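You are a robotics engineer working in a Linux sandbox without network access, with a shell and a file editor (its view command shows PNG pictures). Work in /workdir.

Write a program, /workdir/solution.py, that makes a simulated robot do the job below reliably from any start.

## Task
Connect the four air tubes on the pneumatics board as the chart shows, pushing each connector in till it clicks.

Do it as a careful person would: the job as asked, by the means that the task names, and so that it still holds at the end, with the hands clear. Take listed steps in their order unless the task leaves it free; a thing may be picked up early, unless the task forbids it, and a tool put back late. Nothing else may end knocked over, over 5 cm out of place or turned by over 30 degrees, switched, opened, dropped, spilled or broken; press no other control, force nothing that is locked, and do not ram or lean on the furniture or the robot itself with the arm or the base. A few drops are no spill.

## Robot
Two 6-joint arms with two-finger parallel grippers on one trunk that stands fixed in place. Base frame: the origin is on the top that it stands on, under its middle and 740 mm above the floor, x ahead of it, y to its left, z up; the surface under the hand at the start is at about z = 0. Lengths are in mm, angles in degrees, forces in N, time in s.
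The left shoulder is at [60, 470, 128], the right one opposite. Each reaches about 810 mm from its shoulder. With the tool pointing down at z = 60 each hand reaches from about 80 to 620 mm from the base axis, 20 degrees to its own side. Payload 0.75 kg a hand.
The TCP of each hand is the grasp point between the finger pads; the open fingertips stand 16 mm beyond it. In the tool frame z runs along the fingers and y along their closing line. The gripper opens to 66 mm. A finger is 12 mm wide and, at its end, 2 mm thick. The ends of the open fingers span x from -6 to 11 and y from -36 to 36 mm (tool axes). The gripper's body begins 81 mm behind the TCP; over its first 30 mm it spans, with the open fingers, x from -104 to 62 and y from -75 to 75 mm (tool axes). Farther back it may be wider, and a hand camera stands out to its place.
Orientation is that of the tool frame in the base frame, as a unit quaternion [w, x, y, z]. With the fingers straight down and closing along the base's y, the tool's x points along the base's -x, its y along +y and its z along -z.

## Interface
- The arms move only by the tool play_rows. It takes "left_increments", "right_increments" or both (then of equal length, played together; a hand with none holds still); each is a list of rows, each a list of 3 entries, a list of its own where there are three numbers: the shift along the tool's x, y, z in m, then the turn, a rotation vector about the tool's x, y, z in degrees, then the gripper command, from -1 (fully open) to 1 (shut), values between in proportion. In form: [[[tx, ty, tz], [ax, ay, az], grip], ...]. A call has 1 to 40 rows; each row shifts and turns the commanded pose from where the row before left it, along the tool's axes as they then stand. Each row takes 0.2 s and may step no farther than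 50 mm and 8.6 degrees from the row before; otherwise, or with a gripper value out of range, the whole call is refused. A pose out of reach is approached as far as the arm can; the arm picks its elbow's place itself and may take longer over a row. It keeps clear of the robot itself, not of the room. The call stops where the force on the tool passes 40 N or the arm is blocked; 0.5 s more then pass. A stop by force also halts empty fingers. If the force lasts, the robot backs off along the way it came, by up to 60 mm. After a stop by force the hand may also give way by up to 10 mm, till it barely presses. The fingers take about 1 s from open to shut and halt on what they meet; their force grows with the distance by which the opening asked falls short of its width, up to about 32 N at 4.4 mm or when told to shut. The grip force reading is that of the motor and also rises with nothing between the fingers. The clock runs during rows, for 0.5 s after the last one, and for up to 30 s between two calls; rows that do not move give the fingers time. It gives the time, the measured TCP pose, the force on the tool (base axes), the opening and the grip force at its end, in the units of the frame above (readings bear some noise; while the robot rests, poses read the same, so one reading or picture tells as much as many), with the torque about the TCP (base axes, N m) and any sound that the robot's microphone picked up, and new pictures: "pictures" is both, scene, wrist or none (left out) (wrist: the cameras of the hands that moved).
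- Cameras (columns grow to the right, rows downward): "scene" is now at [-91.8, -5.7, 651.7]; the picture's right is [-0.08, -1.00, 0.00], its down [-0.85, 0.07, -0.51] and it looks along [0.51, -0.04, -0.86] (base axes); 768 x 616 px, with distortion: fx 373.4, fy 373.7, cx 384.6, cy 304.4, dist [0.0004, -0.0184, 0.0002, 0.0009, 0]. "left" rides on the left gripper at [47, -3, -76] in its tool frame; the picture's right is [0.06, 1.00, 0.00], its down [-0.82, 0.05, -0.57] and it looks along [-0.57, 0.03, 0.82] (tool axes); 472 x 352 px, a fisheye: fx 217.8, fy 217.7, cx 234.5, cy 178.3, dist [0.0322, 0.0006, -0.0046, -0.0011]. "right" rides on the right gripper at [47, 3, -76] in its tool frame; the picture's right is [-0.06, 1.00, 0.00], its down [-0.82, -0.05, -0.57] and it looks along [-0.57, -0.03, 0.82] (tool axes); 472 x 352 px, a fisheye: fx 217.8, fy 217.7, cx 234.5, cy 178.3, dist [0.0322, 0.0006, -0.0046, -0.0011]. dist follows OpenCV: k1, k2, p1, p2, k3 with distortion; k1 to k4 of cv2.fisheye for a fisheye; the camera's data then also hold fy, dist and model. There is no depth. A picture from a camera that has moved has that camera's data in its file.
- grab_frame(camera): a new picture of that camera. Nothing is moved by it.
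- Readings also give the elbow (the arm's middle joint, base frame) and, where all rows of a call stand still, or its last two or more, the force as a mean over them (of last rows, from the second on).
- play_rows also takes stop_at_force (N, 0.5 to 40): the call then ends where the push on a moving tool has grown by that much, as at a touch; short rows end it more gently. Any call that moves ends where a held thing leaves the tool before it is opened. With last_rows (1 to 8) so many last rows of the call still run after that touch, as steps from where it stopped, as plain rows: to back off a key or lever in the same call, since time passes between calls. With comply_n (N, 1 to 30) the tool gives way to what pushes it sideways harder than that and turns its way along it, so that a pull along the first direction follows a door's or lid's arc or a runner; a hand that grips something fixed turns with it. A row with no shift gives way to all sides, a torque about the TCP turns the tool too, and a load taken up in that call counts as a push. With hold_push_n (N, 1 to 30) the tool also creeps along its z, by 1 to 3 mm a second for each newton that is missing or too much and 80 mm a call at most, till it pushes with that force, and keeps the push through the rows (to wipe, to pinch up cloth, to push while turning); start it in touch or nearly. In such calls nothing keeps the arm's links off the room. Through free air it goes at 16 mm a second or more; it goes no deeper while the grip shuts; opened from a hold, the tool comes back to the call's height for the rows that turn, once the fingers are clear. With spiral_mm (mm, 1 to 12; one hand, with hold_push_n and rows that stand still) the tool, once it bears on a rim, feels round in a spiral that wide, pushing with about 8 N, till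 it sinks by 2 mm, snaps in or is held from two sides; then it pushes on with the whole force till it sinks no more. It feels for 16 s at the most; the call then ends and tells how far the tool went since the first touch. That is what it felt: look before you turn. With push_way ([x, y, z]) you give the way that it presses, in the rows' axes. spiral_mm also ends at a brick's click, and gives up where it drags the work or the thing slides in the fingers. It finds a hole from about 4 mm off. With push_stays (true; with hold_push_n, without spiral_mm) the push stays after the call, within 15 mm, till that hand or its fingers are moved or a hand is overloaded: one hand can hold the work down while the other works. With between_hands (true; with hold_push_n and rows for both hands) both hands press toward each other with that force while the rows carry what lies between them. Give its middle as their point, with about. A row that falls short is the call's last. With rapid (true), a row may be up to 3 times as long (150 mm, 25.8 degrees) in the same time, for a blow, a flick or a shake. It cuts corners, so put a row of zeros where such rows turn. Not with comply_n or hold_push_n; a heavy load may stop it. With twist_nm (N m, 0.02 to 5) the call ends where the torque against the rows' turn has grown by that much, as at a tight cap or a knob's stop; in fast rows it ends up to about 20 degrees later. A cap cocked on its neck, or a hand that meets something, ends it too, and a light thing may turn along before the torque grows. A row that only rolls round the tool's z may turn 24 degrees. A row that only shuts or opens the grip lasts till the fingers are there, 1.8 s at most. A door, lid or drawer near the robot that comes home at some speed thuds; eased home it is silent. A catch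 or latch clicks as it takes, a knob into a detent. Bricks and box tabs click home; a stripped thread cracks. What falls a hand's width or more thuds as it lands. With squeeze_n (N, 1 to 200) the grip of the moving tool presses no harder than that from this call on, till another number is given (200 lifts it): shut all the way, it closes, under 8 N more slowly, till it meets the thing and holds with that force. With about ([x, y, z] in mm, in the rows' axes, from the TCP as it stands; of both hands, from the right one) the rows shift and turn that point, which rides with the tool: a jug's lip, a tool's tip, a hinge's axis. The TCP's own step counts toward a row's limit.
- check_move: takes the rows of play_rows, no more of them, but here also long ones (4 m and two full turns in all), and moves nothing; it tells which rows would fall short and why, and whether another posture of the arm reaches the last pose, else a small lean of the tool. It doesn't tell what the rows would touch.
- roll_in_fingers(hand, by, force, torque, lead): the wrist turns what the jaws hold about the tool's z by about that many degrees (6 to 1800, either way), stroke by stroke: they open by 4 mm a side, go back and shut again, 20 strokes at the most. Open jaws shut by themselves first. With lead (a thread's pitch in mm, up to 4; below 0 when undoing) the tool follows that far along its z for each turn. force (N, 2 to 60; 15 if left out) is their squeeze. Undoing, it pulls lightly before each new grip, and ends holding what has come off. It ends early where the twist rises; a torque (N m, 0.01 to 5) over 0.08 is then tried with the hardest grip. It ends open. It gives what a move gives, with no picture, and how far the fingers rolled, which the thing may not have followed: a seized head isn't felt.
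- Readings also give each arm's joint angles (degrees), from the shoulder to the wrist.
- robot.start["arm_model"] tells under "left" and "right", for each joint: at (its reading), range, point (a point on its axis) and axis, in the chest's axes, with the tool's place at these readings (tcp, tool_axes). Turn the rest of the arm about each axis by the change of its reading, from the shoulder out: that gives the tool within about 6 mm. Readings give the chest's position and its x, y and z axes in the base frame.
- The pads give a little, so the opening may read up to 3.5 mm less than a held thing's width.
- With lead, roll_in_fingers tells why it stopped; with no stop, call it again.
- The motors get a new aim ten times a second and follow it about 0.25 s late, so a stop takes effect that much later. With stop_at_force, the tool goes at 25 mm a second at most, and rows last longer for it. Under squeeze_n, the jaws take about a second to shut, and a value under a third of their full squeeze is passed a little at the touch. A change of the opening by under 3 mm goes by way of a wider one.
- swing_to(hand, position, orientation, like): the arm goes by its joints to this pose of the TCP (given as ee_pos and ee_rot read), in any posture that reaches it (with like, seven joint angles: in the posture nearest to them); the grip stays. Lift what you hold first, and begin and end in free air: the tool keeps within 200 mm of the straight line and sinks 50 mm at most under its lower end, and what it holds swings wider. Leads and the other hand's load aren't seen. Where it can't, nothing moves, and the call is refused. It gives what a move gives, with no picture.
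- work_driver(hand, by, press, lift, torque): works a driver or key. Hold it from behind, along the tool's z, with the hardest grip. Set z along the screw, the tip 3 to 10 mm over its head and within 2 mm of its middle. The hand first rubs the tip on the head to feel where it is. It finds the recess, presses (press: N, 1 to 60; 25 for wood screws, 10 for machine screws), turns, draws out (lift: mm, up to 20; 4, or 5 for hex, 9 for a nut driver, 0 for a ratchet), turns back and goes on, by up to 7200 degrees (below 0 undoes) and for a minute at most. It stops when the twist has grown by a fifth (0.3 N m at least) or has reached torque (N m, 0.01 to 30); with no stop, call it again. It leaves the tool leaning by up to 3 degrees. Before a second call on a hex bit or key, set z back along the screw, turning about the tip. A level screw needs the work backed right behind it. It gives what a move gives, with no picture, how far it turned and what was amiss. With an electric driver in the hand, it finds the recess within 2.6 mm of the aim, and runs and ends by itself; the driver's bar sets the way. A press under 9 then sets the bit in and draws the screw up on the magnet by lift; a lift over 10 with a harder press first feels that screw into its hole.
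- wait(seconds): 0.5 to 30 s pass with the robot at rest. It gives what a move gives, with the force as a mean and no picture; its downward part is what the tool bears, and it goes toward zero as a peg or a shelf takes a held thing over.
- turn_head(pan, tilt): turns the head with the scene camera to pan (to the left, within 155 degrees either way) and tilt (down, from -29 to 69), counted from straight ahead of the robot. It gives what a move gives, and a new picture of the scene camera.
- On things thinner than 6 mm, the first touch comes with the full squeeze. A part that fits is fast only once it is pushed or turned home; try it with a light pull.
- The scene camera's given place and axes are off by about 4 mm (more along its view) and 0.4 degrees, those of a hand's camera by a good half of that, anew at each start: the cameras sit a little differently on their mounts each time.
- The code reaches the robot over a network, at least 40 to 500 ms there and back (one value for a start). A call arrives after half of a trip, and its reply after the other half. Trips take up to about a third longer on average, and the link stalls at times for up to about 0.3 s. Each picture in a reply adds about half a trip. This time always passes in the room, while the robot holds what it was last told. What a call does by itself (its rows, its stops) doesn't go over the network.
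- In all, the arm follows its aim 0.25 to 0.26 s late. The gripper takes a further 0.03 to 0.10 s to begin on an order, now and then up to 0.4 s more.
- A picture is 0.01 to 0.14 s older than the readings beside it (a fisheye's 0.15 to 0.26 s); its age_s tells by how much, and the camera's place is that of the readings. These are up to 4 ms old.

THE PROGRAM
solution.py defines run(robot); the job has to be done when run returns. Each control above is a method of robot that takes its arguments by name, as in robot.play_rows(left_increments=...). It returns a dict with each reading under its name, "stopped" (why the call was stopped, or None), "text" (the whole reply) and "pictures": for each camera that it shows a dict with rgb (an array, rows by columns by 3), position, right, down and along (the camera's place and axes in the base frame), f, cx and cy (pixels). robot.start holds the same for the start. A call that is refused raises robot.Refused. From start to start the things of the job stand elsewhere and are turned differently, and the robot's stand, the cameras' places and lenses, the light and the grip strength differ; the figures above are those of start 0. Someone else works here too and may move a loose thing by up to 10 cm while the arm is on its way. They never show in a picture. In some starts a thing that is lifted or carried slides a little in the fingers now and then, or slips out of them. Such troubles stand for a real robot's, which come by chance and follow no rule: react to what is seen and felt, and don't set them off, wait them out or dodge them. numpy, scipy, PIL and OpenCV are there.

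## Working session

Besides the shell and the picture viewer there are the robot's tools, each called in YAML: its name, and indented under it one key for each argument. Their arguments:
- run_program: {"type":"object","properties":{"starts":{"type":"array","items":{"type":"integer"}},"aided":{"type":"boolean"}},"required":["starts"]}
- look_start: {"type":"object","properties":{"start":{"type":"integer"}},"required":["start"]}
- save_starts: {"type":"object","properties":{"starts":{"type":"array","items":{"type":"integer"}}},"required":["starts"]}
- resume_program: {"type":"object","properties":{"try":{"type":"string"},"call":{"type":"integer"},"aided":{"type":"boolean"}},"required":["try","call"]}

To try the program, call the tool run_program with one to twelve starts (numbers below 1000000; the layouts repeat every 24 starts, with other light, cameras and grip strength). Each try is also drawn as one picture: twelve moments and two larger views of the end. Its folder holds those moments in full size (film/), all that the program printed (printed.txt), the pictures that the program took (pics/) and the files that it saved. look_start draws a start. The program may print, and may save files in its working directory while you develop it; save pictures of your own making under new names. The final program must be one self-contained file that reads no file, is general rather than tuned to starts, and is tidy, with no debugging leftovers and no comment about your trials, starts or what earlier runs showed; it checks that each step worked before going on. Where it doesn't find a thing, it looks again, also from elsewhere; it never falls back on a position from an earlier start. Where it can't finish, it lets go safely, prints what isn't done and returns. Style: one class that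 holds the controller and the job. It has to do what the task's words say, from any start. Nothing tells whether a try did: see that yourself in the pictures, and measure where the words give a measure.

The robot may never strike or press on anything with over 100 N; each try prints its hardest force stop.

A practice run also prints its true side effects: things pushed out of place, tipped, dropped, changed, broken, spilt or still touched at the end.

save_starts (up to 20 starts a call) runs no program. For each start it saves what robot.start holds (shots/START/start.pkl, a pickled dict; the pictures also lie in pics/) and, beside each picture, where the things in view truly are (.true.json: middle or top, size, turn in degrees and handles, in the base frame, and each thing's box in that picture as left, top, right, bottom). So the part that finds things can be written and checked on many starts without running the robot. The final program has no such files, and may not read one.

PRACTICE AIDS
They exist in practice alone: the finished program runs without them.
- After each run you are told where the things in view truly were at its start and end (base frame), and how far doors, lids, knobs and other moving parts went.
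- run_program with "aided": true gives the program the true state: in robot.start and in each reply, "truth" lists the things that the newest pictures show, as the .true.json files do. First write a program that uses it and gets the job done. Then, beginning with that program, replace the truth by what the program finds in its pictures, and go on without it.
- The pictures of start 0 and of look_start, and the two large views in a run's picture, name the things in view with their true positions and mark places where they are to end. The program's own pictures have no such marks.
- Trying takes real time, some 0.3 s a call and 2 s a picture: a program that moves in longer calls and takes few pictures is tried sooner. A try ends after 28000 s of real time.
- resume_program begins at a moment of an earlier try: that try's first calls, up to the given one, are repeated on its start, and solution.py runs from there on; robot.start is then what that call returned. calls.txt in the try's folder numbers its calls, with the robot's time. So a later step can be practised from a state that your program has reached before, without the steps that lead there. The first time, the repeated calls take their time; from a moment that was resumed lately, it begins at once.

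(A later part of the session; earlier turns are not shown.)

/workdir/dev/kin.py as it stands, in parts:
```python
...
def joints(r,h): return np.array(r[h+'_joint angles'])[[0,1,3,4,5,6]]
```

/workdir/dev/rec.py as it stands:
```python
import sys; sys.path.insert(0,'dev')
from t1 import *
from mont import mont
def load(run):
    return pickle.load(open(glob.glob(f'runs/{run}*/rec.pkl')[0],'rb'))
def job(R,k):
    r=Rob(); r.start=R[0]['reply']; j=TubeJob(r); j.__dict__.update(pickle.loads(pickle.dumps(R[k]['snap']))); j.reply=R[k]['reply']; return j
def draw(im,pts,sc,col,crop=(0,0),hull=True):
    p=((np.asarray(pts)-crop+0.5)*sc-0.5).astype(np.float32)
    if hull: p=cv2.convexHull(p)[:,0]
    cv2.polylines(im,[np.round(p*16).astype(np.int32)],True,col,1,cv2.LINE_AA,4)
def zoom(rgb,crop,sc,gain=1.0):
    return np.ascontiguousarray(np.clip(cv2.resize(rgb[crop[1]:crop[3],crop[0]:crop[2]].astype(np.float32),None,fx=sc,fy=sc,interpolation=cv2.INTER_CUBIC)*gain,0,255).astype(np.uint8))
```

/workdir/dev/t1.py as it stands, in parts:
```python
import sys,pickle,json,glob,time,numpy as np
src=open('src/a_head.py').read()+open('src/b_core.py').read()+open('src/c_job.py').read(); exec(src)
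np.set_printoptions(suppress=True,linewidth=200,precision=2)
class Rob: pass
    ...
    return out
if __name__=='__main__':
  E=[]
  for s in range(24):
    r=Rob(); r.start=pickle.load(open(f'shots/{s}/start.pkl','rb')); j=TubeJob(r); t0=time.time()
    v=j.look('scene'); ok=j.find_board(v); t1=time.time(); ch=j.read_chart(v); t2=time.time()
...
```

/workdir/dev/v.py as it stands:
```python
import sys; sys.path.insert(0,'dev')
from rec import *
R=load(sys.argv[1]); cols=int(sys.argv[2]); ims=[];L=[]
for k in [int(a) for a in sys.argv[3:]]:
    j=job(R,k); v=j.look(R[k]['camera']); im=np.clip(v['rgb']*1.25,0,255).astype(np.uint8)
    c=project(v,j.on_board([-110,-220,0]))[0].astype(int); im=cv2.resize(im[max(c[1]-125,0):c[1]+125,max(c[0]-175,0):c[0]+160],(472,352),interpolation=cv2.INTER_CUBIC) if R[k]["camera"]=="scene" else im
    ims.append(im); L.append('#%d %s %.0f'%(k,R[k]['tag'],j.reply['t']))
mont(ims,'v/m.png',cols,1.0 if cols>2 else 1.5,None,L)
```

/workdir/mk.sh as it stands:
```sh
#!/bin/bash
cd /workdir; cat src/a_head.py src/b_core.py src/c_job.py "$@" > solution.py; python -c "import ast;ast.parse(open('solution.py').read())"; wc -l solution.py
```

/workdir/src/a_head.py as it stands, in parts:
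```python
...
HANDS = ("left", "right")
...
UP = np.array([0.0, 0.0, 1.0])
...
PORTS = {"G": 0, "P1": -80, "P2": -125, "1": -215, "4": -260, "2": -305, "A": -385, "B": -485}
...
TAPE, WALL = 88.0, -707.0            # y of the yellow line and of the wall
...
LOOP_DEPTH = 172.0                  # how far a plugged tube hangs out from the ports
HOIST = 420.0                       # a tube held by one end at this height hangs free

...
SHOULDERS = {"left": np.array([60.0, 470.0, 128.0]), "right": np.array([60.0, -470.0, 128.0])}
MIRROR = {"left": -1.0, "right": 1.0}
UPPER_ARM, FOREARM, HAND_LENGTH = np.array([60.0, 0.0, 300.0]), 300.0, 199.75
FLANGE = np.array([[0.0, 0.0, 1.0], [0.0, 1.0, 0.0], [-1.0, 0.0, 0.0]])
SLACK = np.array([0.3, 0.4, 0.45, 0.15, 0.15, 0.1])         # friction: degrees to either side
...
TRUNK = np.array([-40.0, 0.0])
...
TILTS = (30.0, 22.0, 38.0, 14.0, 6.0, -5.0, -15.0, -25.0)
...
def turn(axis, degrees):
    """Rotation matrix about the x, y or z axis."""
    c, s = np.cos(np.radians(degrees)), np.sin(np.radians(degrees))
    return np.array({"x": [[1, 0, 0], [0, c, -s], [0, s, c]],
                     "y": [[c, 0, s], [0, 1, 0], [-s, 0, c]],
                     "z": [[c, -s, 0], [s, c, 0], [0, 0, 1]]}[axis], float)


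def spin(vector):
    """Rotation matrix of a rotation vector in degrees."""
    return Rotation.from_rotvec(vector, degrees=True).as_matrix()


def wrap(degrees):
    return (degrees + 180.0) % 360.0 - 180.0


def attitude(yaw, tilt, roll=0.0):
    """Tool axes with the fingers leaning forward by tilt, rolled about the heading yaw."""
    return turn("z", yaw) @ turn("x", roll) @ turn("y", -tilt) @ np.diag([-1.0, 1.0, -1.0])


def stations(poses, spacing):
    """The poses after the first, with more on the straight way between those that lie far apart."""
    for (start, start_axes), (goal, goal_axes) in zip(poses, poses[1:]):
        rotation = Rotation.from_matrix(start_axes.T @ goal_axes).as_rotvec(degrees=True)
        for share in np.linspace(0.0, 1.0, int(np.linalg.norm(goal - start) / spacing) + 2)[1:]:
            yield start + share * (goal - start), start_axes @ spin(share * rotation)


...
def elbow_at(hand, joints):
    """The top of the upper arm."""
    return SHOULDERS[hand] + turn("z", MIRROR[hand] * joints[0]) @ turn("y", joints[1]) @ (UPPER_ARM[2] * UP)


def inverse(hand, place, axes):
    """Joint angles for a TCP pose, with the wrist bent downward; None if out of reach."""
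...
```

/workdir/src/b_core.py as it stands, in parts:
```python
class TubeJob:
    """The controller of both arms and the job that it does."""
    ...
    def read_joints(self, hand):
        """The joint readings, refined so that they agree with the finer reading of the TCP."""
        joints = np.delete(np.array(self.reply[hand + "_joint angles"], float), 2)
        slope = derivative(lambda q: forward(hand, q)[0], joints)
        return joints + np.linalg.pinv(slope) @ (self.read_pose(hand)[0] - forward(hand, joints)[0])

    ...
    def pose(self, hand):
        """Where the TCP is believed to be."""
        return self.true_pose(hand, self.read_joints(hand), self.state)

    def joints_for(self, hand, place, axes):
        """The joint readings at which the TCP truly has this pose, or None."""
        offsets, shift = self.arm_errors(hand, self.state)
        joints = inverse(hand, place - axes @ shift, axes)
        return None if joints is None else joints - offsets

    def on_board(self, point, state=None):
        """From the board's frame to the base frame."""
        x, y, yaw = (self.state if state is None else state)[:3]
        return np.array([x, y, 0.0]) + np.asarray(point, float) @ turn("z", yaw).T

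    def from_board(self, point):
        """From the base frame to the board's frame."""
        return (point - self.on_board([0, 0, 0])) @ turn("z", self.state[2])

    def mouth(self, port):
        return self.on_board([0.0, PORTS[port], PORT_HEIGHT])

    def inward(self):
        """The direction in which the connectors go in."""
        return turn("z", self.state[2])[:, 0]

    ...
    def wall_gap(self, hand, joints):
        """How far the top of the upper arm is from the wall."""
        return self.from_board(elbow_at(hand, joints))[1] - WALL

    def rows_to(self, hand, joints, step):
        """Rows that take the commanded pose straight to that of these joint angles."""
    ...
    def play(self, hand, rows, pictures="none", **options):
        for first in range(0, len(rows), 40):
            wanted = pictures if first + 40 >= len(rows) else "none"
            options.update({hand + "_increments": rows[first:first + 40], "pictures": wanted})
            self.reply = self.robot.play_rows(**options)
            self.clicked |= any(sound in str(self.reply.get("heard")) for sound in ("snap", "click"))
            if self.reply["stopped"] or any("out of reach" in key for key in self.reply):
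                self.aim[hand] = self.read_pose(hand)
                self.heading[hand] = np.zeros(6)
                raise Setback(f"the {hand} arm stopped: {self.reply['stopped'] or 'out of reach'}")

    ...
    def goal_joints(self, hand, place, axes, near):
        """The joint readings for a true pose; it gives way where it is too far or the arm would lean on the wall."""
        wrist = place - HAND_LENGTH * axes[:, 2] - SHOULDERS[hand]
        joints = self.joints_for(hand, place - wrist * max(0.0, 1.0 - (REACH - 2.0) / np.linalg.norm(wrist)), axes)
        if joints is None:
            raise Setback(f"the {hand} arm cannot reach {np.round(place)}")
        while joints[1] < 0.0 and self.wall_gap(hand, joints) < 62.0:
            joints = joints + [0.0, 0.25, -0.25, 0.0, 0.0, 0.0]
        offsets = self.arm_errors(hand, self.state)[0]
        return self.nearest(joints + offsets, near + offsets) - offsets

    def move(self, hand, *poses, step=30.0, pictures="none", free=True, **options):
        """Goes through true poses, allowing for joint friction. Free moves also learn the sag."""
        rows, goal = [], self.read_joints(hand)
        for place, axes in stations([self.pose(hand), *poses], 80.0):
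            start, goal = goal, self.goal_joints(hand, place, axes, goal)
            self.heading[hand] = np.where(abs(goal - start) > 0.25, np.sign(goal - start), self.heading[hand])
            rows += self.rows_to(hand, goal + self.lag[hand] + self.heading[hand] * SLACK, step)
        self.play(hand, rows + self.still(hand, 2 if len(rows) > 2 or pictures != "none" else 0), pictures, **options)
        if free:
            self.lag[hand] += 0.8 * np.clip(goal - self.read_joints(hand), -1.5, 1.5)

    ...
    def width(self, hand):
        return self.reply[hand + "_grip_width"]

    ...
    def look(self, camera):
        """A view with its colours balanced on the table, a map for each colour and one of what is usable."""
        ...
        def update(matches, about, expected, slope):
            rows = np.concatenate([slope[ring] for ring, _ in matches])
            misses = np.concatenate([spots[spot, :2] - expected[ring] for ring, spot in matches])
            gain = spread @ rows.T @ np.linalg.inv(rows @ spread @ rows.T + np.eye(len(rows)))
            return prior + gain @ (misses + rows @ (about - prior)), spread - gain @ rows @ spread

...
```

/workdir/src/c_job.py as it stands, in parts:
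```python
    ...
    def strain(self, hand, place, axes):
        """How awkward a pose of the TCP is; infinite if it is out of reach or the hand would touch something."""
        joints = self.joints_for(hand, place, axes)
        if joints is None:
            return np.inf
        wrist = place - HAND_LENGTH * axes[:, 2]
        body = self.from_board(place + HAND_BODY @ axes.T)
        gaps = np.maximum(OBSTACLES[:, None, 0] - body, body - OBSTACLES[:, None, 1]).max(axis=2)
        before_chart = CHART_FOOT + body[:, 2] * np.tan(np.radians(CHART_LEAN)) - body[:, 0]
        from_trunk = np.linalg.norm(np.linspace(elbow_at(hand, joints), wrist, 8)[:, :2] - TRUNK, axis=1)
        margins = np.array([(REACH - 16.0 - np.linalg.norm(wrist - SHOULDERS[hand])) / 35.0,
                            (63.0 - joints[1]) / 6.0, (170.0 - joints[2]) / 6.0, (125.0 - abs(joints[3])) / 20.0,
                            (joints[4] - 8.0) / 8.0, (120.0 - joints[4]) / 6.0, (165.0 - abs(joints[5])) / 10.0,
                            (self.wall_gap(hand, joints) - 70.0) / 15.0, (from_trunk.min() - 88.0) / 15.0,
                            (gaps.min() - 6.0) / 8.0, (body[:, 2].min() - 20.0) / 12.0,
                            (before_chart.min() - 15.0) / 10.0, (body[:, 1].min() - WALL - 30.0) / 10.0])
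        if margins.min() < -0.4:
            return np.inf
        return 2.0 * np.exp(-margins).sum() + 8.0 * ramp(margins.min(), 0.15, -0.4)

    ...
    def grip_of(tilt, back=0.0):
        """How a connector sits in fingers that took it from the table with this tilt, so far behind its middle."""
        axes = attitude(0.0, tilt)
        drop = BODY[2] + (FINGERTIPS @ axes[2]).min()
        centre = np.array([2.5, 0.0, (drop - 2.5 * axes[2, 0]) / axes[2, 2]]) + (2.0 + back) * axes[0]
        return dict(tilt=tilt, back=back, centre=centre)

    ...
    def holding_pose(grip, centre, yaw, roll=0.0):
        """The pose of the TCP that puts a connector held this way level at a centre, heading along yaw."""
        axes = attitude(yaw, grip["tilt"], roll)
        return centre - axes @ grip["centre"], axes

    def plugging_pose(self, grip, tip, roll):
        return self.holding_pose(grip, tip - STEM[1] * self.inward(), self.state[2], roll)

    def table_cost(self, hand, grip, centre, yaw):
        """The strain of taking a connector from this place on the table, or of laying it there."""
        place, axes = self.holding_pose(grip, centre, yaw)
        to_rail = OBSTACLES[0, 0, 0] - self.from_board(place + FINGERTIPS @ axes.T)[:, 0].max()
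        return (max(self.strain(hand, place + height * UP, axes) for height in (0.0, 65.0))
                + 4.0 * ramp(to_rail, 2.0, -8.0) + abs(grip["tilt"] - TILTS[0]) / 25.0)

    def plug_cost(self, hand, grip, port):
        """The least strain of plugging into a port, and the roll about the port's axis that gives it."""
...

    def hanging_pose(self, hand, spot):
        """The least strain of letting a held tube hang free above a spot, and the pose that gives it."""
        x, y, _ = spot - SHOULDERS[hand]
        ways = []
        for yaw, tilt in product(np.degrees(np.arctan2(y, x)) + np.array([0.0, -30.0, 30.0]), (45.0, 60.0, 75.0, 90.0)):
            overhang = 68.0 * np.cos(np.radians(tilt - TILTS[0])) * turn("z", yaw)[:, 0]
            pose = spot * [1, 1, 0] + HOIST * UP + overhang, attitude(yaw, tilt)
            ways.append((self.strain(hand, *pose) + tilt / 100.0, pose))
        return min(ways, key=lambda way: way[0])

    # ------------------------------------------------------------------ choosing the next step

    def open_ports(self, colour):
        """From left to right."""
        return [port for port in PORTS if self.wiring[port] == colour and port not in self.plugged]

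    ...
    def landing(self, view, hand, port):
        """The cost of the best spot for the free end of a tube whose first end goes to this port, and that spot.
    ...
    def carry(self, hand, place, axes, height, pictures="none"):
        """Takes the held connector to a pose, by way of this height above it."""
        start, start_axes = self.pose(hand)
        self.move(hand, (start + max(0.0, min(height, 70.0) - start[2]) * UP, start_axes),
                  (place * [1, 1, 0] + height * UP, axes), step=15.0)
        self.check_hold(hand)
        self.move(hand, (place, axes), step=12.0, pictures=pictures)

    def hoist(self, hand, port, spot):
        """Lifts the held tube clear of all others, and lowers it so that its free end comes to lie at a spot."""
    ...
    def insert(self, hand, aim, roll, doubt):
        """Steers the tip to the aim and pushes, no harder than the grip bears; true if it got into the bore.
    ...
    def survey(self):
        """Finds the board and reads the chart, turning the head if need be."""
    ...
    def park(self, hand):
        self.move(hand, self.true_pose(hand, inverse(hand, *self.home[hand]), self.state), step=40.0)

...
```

```bash
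cd /workdir && python - <<'E'
def rep(a,b,cnt=1):
    global s
    assert s.count(a)>=1, a
    s=s.replace(a,b,cnt)
p='src/b_core.py'; s=open(p).read()
rep('''        """How far the top of the upper arm is from the wall."""
        return self.from_board(elbow_at(hand, joints))[1] - WALL
''','''        """The room between the top of the upper arm and the wall."""
        bulk = UPPER_ARM_SECTION @ abs(turn("z", MIRROR[hand] * joints[0] - self.state[2])[1, :2])
        return self.from_board(elbow_at(hand, joints))[1] - bulk - WALL
''')
rep('self.wall_gap(hand, joints) < 62.0','self.wall_gap(hand, joints) < 18.0')
rep('stations([self.pose(hand), *poses], 80.0)','stations([self.pose(hand), *poses], 60.0, 20.0)')
open(p,'w').write(s)
p='src/c_job.py'; s=open(p).read()
rep('(self.wall_gap(hand, joints) - 70.0) / 15.0','(self.wall_gap(hand, joints) - 24.0) / 15.0')
rep('''        for yaw, tilt in product(np.degrees(np.arctan2(y, x)) + np.array([0.0, -30.0, 30.0]), (45.0, 60.0, 75.0, 90.0)):''',
'''        for yaw, tilt in product(np.degrees(np.arctan2(y, x)) + np.array([0, -25, 25]), np.arange(15.0, 91.0, 15.0)):''')
rep('''            ways.append((self.strain(hand, *pose) + tilt / 100.0, pose))''','''            ways.append((self.strain(hand, *pose) + abs(tilt - TILTS[0]) / 60.0, pose))''')
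open(p,'w').write(s)
p='src/a_head.py'; s=open(p).read()
rep('''def stations(poses, spacing):''','''def stations(poses, spacing, angle):''')
rep('''        for share in np.linspace(0.0, 1.0, int(np.linalg.norm(goal - start) / spacing) + 2)[1:]:''',
'''        count = int(max(np.linalg.norm(goal - start) / spacing, np.linalg.norm(rotation) / angle)) + 1
        for share in np.arange(1, count + 1) / count:''')
rep('''FLANGE =''','''UPPER_ARM_SECTION = np.array([39.0, 45.0])      # half its thickness and half its width
FLANGE =''')
open(p,'w').write(s)
E
cat > dev/sim.py <<'E'
# kinematic stand-in for the robot: plays rows exactly, records joint paths
import sys; sys.path.insert(0,'dev')
from t1 import *
class Kin:
    class Refused(Exception): pass
    def __init__(s,start):
        s.start=start; s.r=dict(start); s.path=[]
    def put(s,j,hand,p,A):
        q=inverse(hand,p,A); x,y,z,w=Rotation.from_matrix(A).as_quat()
        s.r=dict(s.r); s.r.update({hand+'_ee_pos':p,hand+'_ee_rot':[w,x,y,z],hand+'_joint angles':np.insert(q,2,0),'stopped':None,hand+'_grip_width':11.0}); j.reply=s.r; j.aim[hand]=(p,A); j.lag[hand]*=0
    def play_rows(s,pictures='none',**o):
        for hand in HANDS:
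            if hand+'_increments' in o:
                w,x,y,z=s.r[hand+'_ee_rot']; p=np.array(s.r[hand+'_ee_pos'],float); A=Rotation.from_quat([x,y,z,w]).as_matrix()
                for t,a,g in o[hand+'_increments']:
                    p=p+A@np.array(t)*1000; A=A@spin(a); q=inverse(hand,p,A); s.path.append((hand,q,p,A))
                x,y,z,w=Rotation.from_matrix(A).as_quat()
                s.r=dict(s.r); s.r.update({hand+'_ee_pos':p,hand+'_ee_rot':[w,x,y,z],hand+'_joint angles':np.insert(q,2,0)})
        return s.r
if __name__=='__main__':
  np.set_printoptions(precision=0)
  rng=np.random.default_rng(0); W=[]
  for s in (0,3,4,10,21,22):
    r=Kin(pickle.load(open(f'shots/{s}/start.pkl','rb'))); j=TubeJob(r); j.survey(); j.calibrated={'left','right'}; v=j.look('scene')
    for port in PORTS:
      for hand in HANDS:
        if j.plug_cost(hand,j.grip_of(30.),port)[0]>6: continue
        c,spot=j.landing(v,hand,port); n=0
        while n<5:
            at=j.on_board([rng.uniform(-230,-30),rng.uniform(-520,50),6.5]); yaw=rng.uniform(-100,100); g=j.grip_of(rng.choice([30.,14.,-5.]))
            if j.table_cost(hand,g,at,yaw)>6 or j.plug_cost(hand,g,port)[0]>8: continue
            n+=1; p,A=j.holding_pose(g,at,yaw); r.put(j,hand,p+35*UP,A); j.held=g; r.path=[]
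            try:
                j.hoist(hand,port,spot); j.carry(hand,*j.plugging_pose(g,j.mouth(port)-36*j.inward(),j.plug_cost(hand,g,port)[1]),90.); j.park(hand)
            except Exception as e: print('EXC',s,port,hand,e); continue
            Q=np.array([x[1] for x in r.path]); dq=abs(wrap(np.diff(Q,axis=0))).max()
            tr=min(np.linalg.norm(np.linspace(elbow_at(hand,q),p-HAND_LENGTH*A[:,2],8)[:,:2]-TRUNK,axis=1).min() for _,q,p,A in r.path)
            W.append((min(j.wall_gap(hand,q) for q in Q),Q[:,1].min(),Q[:,4].min(),Q[:,4].max(),abs(Q[:,3]).max(),abs(Q[:,5]).max(),dq,tr,Q[:,2].max()))
            if W[-1][0]<12 or dq>25 or W[-1][5]>165 or W[-1][3]>122: print(s,port,hand,j.from_board(at)[:2],'%d'%yaw,g['tilt'],np.array(W[-1]))
  print('wall, shoulder min, pitch min, max, roll, twist, step, trunk, elbow'); print(np.percentile(W,[0,2,50,98,100],axis=0))
E
python dev/sim.py 2>&1 | tail -32; python - <<'E'
import pickle
s=pickle.load(open('/workdir/shots/0/start.pkl','rb'))
print([j['range'] for j in s['arm_model']['right']['joints']] if 'joints' in s['arm_model']['right'] else s['arm_model']['right'].keys())
E
```

```text
21 P1 right [-160. -431.] -6 -5.0 [  6. -52.  26.  98.  52.  90.  12. 107. 144.]
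21 P2 left [-146.  -94.] 0 30.0 [879.  -9.  16.  97.  73.  94.  27. 128. 106.]
21 P2 left [-158.  -13.] 74 30.0 [870.  -9.  16. 111.  73. 151.  27. 109. 106.]
21 P2 left [-223.   37.] 9 30.0 [879. -18.  16.  97.  73. 117.  27. 120. 108.]
21 P2 left [-211. -128.] -7 30.0 [879.  -9.  16.  97.  73.  93.  27.  83. 106.]
21 P2 left [-150.  -11.] 10 30.0 [879.  -9.  16.  97.  73. 107.  27. 125. 106.]
22 P1 left [-228. -124.] 72 14.0 [806. -15.  38. 123.  68. 178.  11. 158. 105.]
22 P1 right [-167. -141.] -26 -5.0 [ 64.  -8.  14.  98.  80.  95.  29. 155.  97.]
22 P1 right [-163. -151.] 55 -5.0 [ 64.  -8.  14.  98.  80.  81.  29. 157.  97.]
22 P1 right [-213. -385.] -70 30.0 [ 16. -15.  14. 112.  80. 155.  30. 155. 128.]
22 P1 right [-181.    6.] 81 30.0 [ 52.  -9.  14.  98.  85.  93.  29. 155. 104.]
22 P1 right [-138.  -96.] 5 -5.0 [ 64.  -8.  12.  98.  80.  81.  35. 157.  97.]
22 P2 left [-212. -102.] -74 14.0 [841.  -7.  13.  97.  82.  84.  33. 128. 102.]
22 P2 left [-203.  -54.] -88 -5.0 [852.  -6.  13.  97.  82.  84.  33. 129.  99.]
22 P2 left [-181.    9.] 7 30.0 [872. -18.  13.  97.  82. 111.  33. 127. 111.]
22 P2 left [-89.  37.] 85 30.0 [872. -15.  13. 103.  82. 152.  33. 130. 109.]
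22 P2 left [-220. -215.] -53 30.0 [867. -10.  13.  97.  85.  93.  33. 127. 109.]
22 2 right [-123.  -40.] -4 14.0 [  1. -45.  22.  98.  63.  82.  12. 175. 126.]
22 2 right [ -74. -223.] 21 30.0 [ -2. -45.  37.  98.  63.  91.  12. 286. 127.]
22 2 right [-181. -177.] 37 14.0 [ -2. -45.  36.  98.  63.  77.   7. 212. 126.]
22 2 right [-206. -429.] -71 30.0 [-110.  -54.   41.   98.   75.  153.   17.  193.  136.]
22 2 right [-178. -294.] -52 14.0 [ -8. -45.  36.  98.  63. 131.   8. 235. 126.]
22 A right [-119. -482.] -86 14.0 [-12. -46.  34.  98.  47. 130.  11. 258. 138.]
22 A right [-130. -465.] -71 30.0 [ -3. -45.  35.  98.  47. 139.  15. 258. 141.]
22 B right [ -89. -424.] -72 30.0 [-10. -48.  16.  98.  86. 137.  24. 255. 144.]
22 B right [ -87. -405.] -33 -5.0 [  5. -46.  35.  98.  86.  82.  14. 396. 130.]
wall, shoulder min, pitch min, max, roll, twist, step, trunk, elbow
[[-110.  -57.    5.   97.   14.   38.    5.   66.   93.]
 [  -5.  -54.   12.   97.   22.   55.    6.  107.   97.]
 [  46.  -21.   35.  109.   44.   91.   10.  196.  118.]
 [ 938.   -8.   58.  116.   85.  161.   33.  396.  150.]
 [ 944.   -6.   60.  123.   86.  178.   36.  443.  161.]]
dict_keys(['at', 'range', 'point', 'axis', 'slides', 'tcp', 'tool_axes'])
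```

```bash
cd /workdir && cat > dev/sim2.py <<'E'
import sys; sys.path.insert(0,'dev')
from sim import *
np.set_printoptions(precision=0)
s=22; r=Kin(pickle.load(open(f'shots/{s}/start.pkl','rb'))); j=TubeJob(r); j.survey(); j.calibrated={'left','right'}; v=j.look('scene')
hand='right'; port='2'; c,spot=j.landing(v,hand,port); print(spot, j.hanging_pose(hand,spot)[0], inverse(hand,*j.hanging_pose(hand,spot)[1]))
g=j.grip_of(30.); p,A=j.holding_pose(g,j.on_board([-74,-223,6.5]),21); r.put(j,hand,p+35*UP,A); j.held=g; r.path=[]
j.hoist(hand,port,spot)
for _,q,p,A in r.path[::3]: print(p,q,'%d'%j.wall_gap(hand,q))
print(pickle.load(open('/workdir/shots/0/start.pkl','rb'))['arm_model']['right']['range'])
E
python dev/sim2.py
```

```text
[ 245. -327.    6.] 1.0337309818373692 [  7. -45. 118.  63.  64. -62.]
[ 290. -122.   67.] [ 66.   8. 119. -36.  37.  71.] 116
[ 291. -120.  112.] [ 66.   3. 115. -31.  44.  65.] 94
[ 292. -115.  162.] [ 66.  -1. 110. -27.  48.  55.] 73
[ 293. -107.  212.] [ 65.  -5. 105. -23.  51.  44.] 57
[293. -98. 261.] [ 64.  -6.  99. -18.  54.  33.] 49
[293. -89. 311.] [ 63.  -7.  91. -13.  58.  22.] 47
[294. -78. 356.] [62. -5. 81. -7. 63. 12.] 55
[295. -68. 403.] [60. -2. 69. -2. 69.  3.] 69
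[295. -65. 420.] [60. -0. 64.  0. 71. -0.] 76
[ 291. -117.  420.] [ 55. -14.  83.   6.  59.  -7.] 15
[ 328. -146.  435.] [ 43. -18.  89.  22.  50. -23.] 12
[ 341. -190.  446.] [ 31. -22.  94.  38.  50. -39.] 16
[ 308. -230.  434.] [ 24. -33. 106.  47.  52. -48.] 9
[ 275. -271.  421.] [ 13. -42. 116.  59.  59. -58.] 37
[ 264. -285.  417.] [  7. -45. 118.  63.  64. -62.] 59
[ 296. -254.  418.] [ 21. -39. 113.  50.  50. -49.] 10
[ 327. -223.  419.] [ 30. -31. 107.  37.  43. -35.] -1
[ 359. -192.  420.] [ 36. -23.  99.  24.  41. -21.] 6
[ 374. -165.  410.] [ 41. -17.  94.  10.  41.  -5.] 15
[ 357. -147.  379.] [ 50. -16.  96.  -8.  42.  17.] 10
[ 340. -130.  349.] [ 58. -14.  97. -22.  46.  35.] 17
[ 323. -132.  316.] [ 62. -13. 100. -29.  52.  47.] 19
[ 306. -145.  283.] [ 66. -13. 104. -32.  57.  57.] 19
[ 290. -161.  249.] [ 68. -12. 108. -33.  62.  66.] 21
[ 276. -184.  217.] [ 68. -12. 111. -31.  66.  73.] 23
[ 267. -200.  195.] [ 68. -11. 114. -30.  69.  76.] 26
[[-175.0, 175.0], [-104.0, 70.0], [0.0, 0.0], [2.0, 178.0], [-175.0, 175.0], [-105.0, 126.0], [-175.0, 175.0]]
```

```bash
cd /workdir && python - <<'E'
def rep(a,b,cnt=1):
    global s
    assert s.count(a)>=1, a
    s=s.replace(a,b,cnt)
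p='src/c_job.py'; s=open(p).read()
a=s.index('    def hanging_pose('); b=s.index('    # ------------------------------------------------------------------ choosing')
s=s[:a]+'''    def hanging_pose(self, hand, spot):
        """The least strain of letting a held tube hang free above a spot or somewhat beyond it, and that pose."""
        x, y, _ = spot - SHOULDERS[hand]
        ways = []
        for swing, tilt, beyond in product((0.0, -25.0, 25.0), np.arange(0.0, 91.0, 15.0), (0.0, 50.0, 100.0)):
            yaw, rise = np.degrees(np.arctan2(y, x)) + swing, np.radians(tilt - TILTS[0])
            offset = turn("z", yaw) @ [beyond + OVERHANG * np.cos(rise), 0.0, HOIST + 35.0 * np.sin(max(rise, 0.0))]
            pose = spot * [1, 1, 0] + offset, attitude(yaw, tilt)
            cost = self.strain(hand, *pose) + abs(rise) + beyond / 30.0
            if cost < np.inf:       # leaning far back, the upper arm would sweep the wall on its way
                cost += max(0.0, -15.0 - self.joints_for(hand, *pose)[1]) / 3.0
            ways.append((cost, pose))
        return min(ways, key=lambda way: way[0])

'''+s[b:]
open(p,'w').write(s)
p='src/a_head.py'; s=open(p).read()
rep('''HOIST = 420.0                       # a tube held by one end at this height hangs free''',
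'''HOIST, OVERHANG = 385.0, 68.0       # a tube held by one end hangs free from this height, so far behind the TCP''')
open(p,'w').write(s)
p='src/b_core.py'; s=open(p).read()
rep('''            rows += self.rows_to(hand, goal + self.lag[hand] + self.heading[hand] * SLACK, step)
''','''            for share in np.arange(1, pieces := int(abs(goal - start)[0] / 10.0) + 2) / (pieces - 1):
                rows += self.rows_to(hand, start + share * (goal - start) + self.lag[hand] + self.heading[hand] * SLACK, step)
''') if False else None
open(p,'w').write(s)
E
sed -i 's/ or dq>25//' dev/sim.py; time python dev/sim.py 2>&1 | tail -32
```

```text
4 P2 left [-163. -169.] 87 -5.0 [813. -20.  12. 109.  85. 180.  37. 113. 103.]
wall, shoulder min, pitch min, max, roll, twist, step, trunk, elbow
[[ 12. -49.  11.  97.   7.  41.   5.  54.  94.]
 [ 14. -44.  13.  97.  20.  55.   6. 108.  97.]
 [ 52. -19.  36. 109.  39.  91.  10. 197. 119.]
 [938.  -8.  58. 116.  85. 161.  33. 383. 150.]
 [944.  -6.  59. 120.  85. 180.  38. 439. 161.]]
real	0m31.346s
user	0m33.710s
sys	0m0.593s
```

```bash
cd /workdir && python - <<'E'
s=open('dev/sim.py').read()
s=s.replace("if W[-1][0]<12 or","if tr<84 or W[-1][0]<12 or").replace("g['tilt'],np.array(W[-1]))","g['tilt'],np.array(W[-1]),'row',np.argmin([np.linalg.norm(np.linspace(elbow_at(hand,q),p-HAND_LENGTH*A[:,2],8)[:,:2]-TRUNK,axis=1).min() for _,q,p,A in r.path]),np.argmax(abs(Q[:,5])),len(Q),Q[0])").replace("while n<5","while n<12")
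open('dev/sim.py','w').write(s)
E
python dev/sim.py 2>&1 | tail -22 | cut -c1-170; python - <<'E'
import sys; sys.path.insert(0,'/workdir/dev')
from t1 import *
r=Rob(); r.start=pickle.load(open(f'shots/22/start.pkl','rb')); j=TubeJob(r); j.survey(); j.calibrated={'left','right'}; v=j.look('scene')
t0=time.time()
print(' '.join('%s %.1f%s'%(port,*(lambda c,s:(c,np.round(j.from_board(s)[:2]).astype(int)))(*j.landing(v,'left' if port=='G' else 'right',port))) for port in PORTS),time.time()-t0)
E
```

```text
21 G left [-196. -152.] 3 30.0 [845. -11.  25.  97.  56.  96.  20.  81. 113.] row 10 0 88 [ 89.  49.  48. -30.  85.  96.]
21 G left [-214.  -90.] 69 14.0 [862.  -8.  17. 104.  57. 152.  26.  67. 107.] row 14 0 100 [ 82.  44.  54.  -7.  94. 152.]
22 P1 left [-215.  -32.] 73 30.0 [861. -12.  42. 107.  49. 157.  14.  65. 110.] row 11 0 95 [ 83.  35.  74. -12.  99. 157.]
22 P1 right [-200. -160.] -80 30.0 [ 52.  -9.  14. 112.  82. 161.  31.  82. 104.] row 15 0 100 [ 80.  39.  66. -10. 103. 161.]
22 P2 left [-198.  -66.] 80 30.0 [822. -10.  14. 116.  82. 160.  31.  64. 109.] row 16 0 103 [ 80.  44.  58. -10. 106. 160.]
wall, shoulder min, pitch min, max, roll, twist, step, trunk, elbow
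[[ 13. -48.   9.  97.   7.  25.   5.  64.  93.]
 [ 14. -44.  12.  97.  14.  44.   5. 106.  97.]
 [ 51. -18.  34. 109.  39.  90.  10. 195. 119.]
 [934.  -7.  58. 116.  85. 158.  33. 387. 150.]
 [950.  -5.  64. 118.  86. 163.  38. 462. 159.]]
G 2.4[-215  -95] P1 7.5[-155   15] P2 6.0[-155 -220] 1 2.4[-215 -120] 4 6.9[-125 -385] 2 7.2[-125 -430] A 3.8[-185 -260] B 8.4[-125 -360] 1.5889177322387695
```

```bash
cd /workdir && for r in 76 82 64 61; do grep -h landed runs/030_start$r/out.txt | sed -E 's/ +/ /g; s/landed //' | cut -d' ' -f3- | tr '\n' '|'; echo; done; cat > dev/t13.py <<'E'
import sys; sys.path.insert(0,'dev')
from t1 import *
for s in (0,3,22):
    r=Rob(); r.start=pickle.load(open(f'shots/{s}/start.pkl','rb')); j=TubeJob(r); j.survey(); j.calibrated={'left','right'}
    v=j.look('scene'); t0=time.time(); o=''
    for port in PORTS:
        h='left' if port=='G' else 'right'
        c,spot=j.landing(v,h,port); hc,(p,A)=j.hanging_pose(h,spot); o+=' %s %.1f/%.1f%s d%d s%d |'%(port,c,hc,np.round(j.from_board(spot)[:2]).astype(int),np.linalg.norm((p-spot)[:2]),inverse(h,p,A)[1])
    print(s,o)
E
python dev/t13.py; python dev/v.py 030_start64 4 $(grep PLAN runs/030_start64/out.txt | sed -E 's/.*#([0-9]+) PLAN.*/\1/' | tail -9 | head -8)
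```

```text
yellow [-16.6 -7. ] yaw -94 aim [-214. -94.]|black [ -7.2 -13.1] yaw 73 aim [-152. -261.]|red [69.3 59.1] yaw -8 aim [-125. -430.]|blue [-24.5 -19.1] yaw 91 aim [-185. -120.]|
yellow [-6.5 10.7] yaw 94 aim [-216. 15.]|black [ 4.9 16. ] yaw -63 aim [-154. -385.]|red [-5.5 30.3] yaw -67 aim [-155. -430.]|blue [-12.8 -9.7] yaw 98 aim [-215. -120.]|
red [ 45.1 145.5] yaw 59 aim [-152. -125.]|black [ -4.7 -35.3] yaw 69 aim [-155. -260.]|red [ 2.5 95.5] yaw -83 aim [-125. -430.]|blue [-31.8 -17.7] yaw 93 aim [-185. -120.]|
yellow [5. 3.4] yaw -68 aim [-157. -123.]|black [ 95.4 -210.2] yaw 11 aim [-185. -260.]|black [ -4.3 -12. ] yaw 82 aim [-183. -260.]|red [ 63.1 240.2] yaw 3 aim [-155. -430.]|red [36.2 39. ] yaw -45 aim [-155. -430.]|blue [-36.2 -11.8] yaw 96 aim [-185. -120.]|
0  G 2.2/1.2[-185 -125] d48 s6 | P1 6.2/2.2[-185   15] d34 s23 | P2 5.3/0.8[-185 -250] d67 s1 | 1 2.5/0.9[-215 -120] d58 s2 | 4 3.6/1.1[-125 -385] d68 s-11 | 2 3.2/1.5[-155 -430] d65 s-11 | A 3.8/0.7[-185 -260] d67 s0 | B 5.0/0.9[-125 -360] d68 s-8 |
3  G 4.7/1.8[-185 -125] d48 s17 | P1 4.9/1.6[-215   15] d48 s14 | P2 4.2/0.6[-125 -250] d65 s-4 | 1 1.7/0.7[-215 -120] d58 s-3 | 4 1.3/0.2[-155 -385] d68 s-14 | 2 1.7/0.7[-185 -430] d65 s-12 | A 3.0/0.3[-215 -290] d67 s-11 | B 1.7/0.2[-155 -390] d68 s-14 |
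22  G 2.4/0.8[-215  -95] d58 s1 | P1 7.5/2.0[-155   15] d34 s21 | P2 6.0/0.7[-155 -220] d65 s-4 | 1 2.4/0.8[-215 -120] d58 s0 | 4 6.9/1.4[-125 -385] d65 s-8 | 2 7.2/2.0[-125 -430] d65 s-14 | A 3.8/0.6[-185 -260] d68 s-4 | B 8.4/1.2[-125 -360] d65 s-4 |
```

View /workdir/v/m.png

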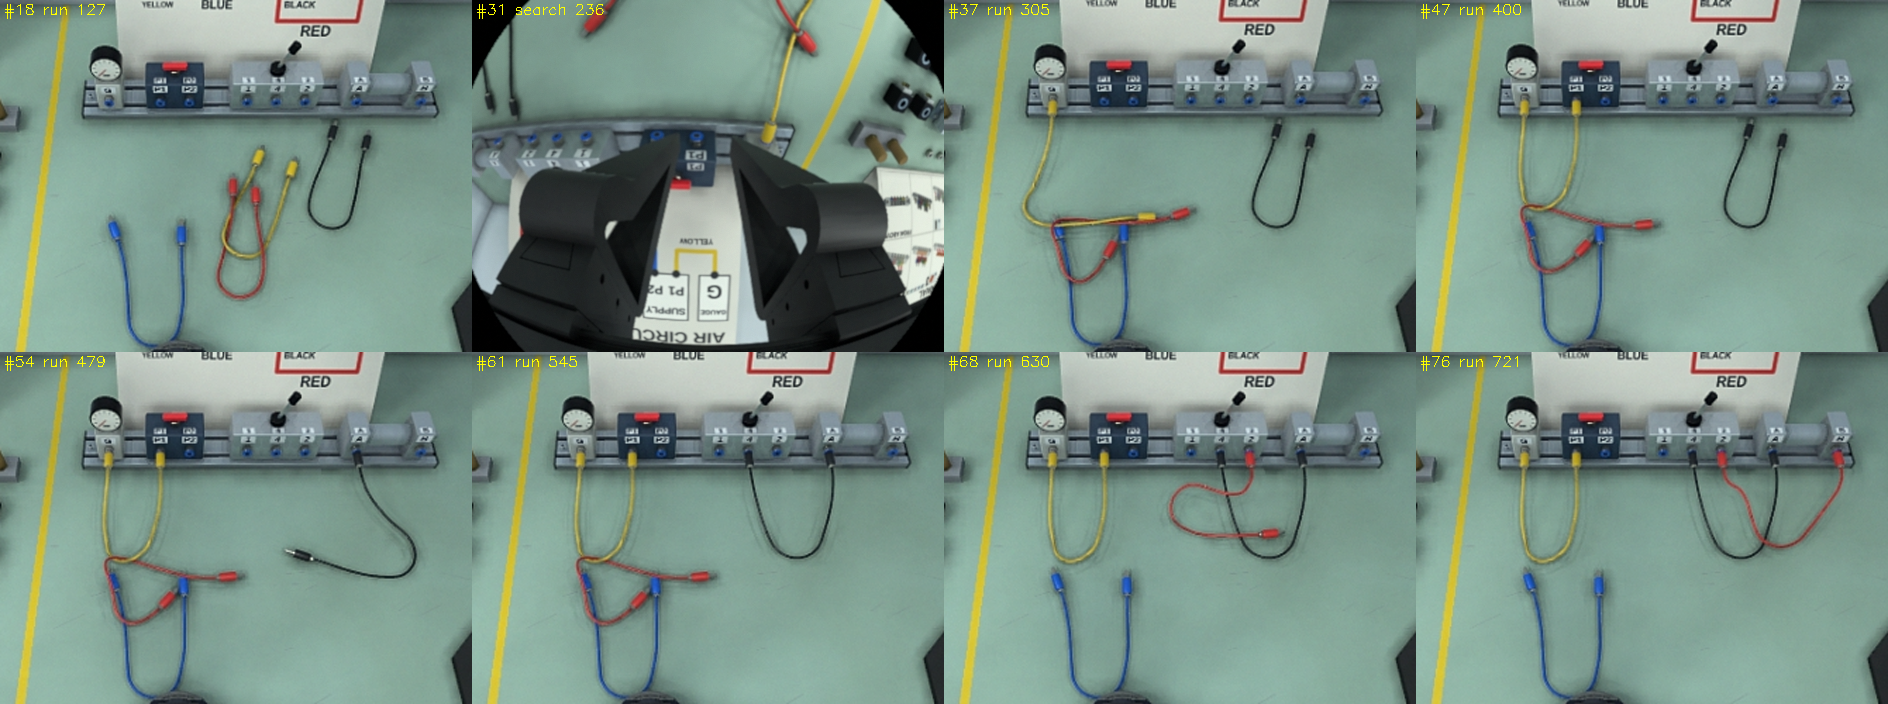

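```bash
cd /workdir && ./mk.sh dev/dbg.py
```

```text
1489 solution.py
```

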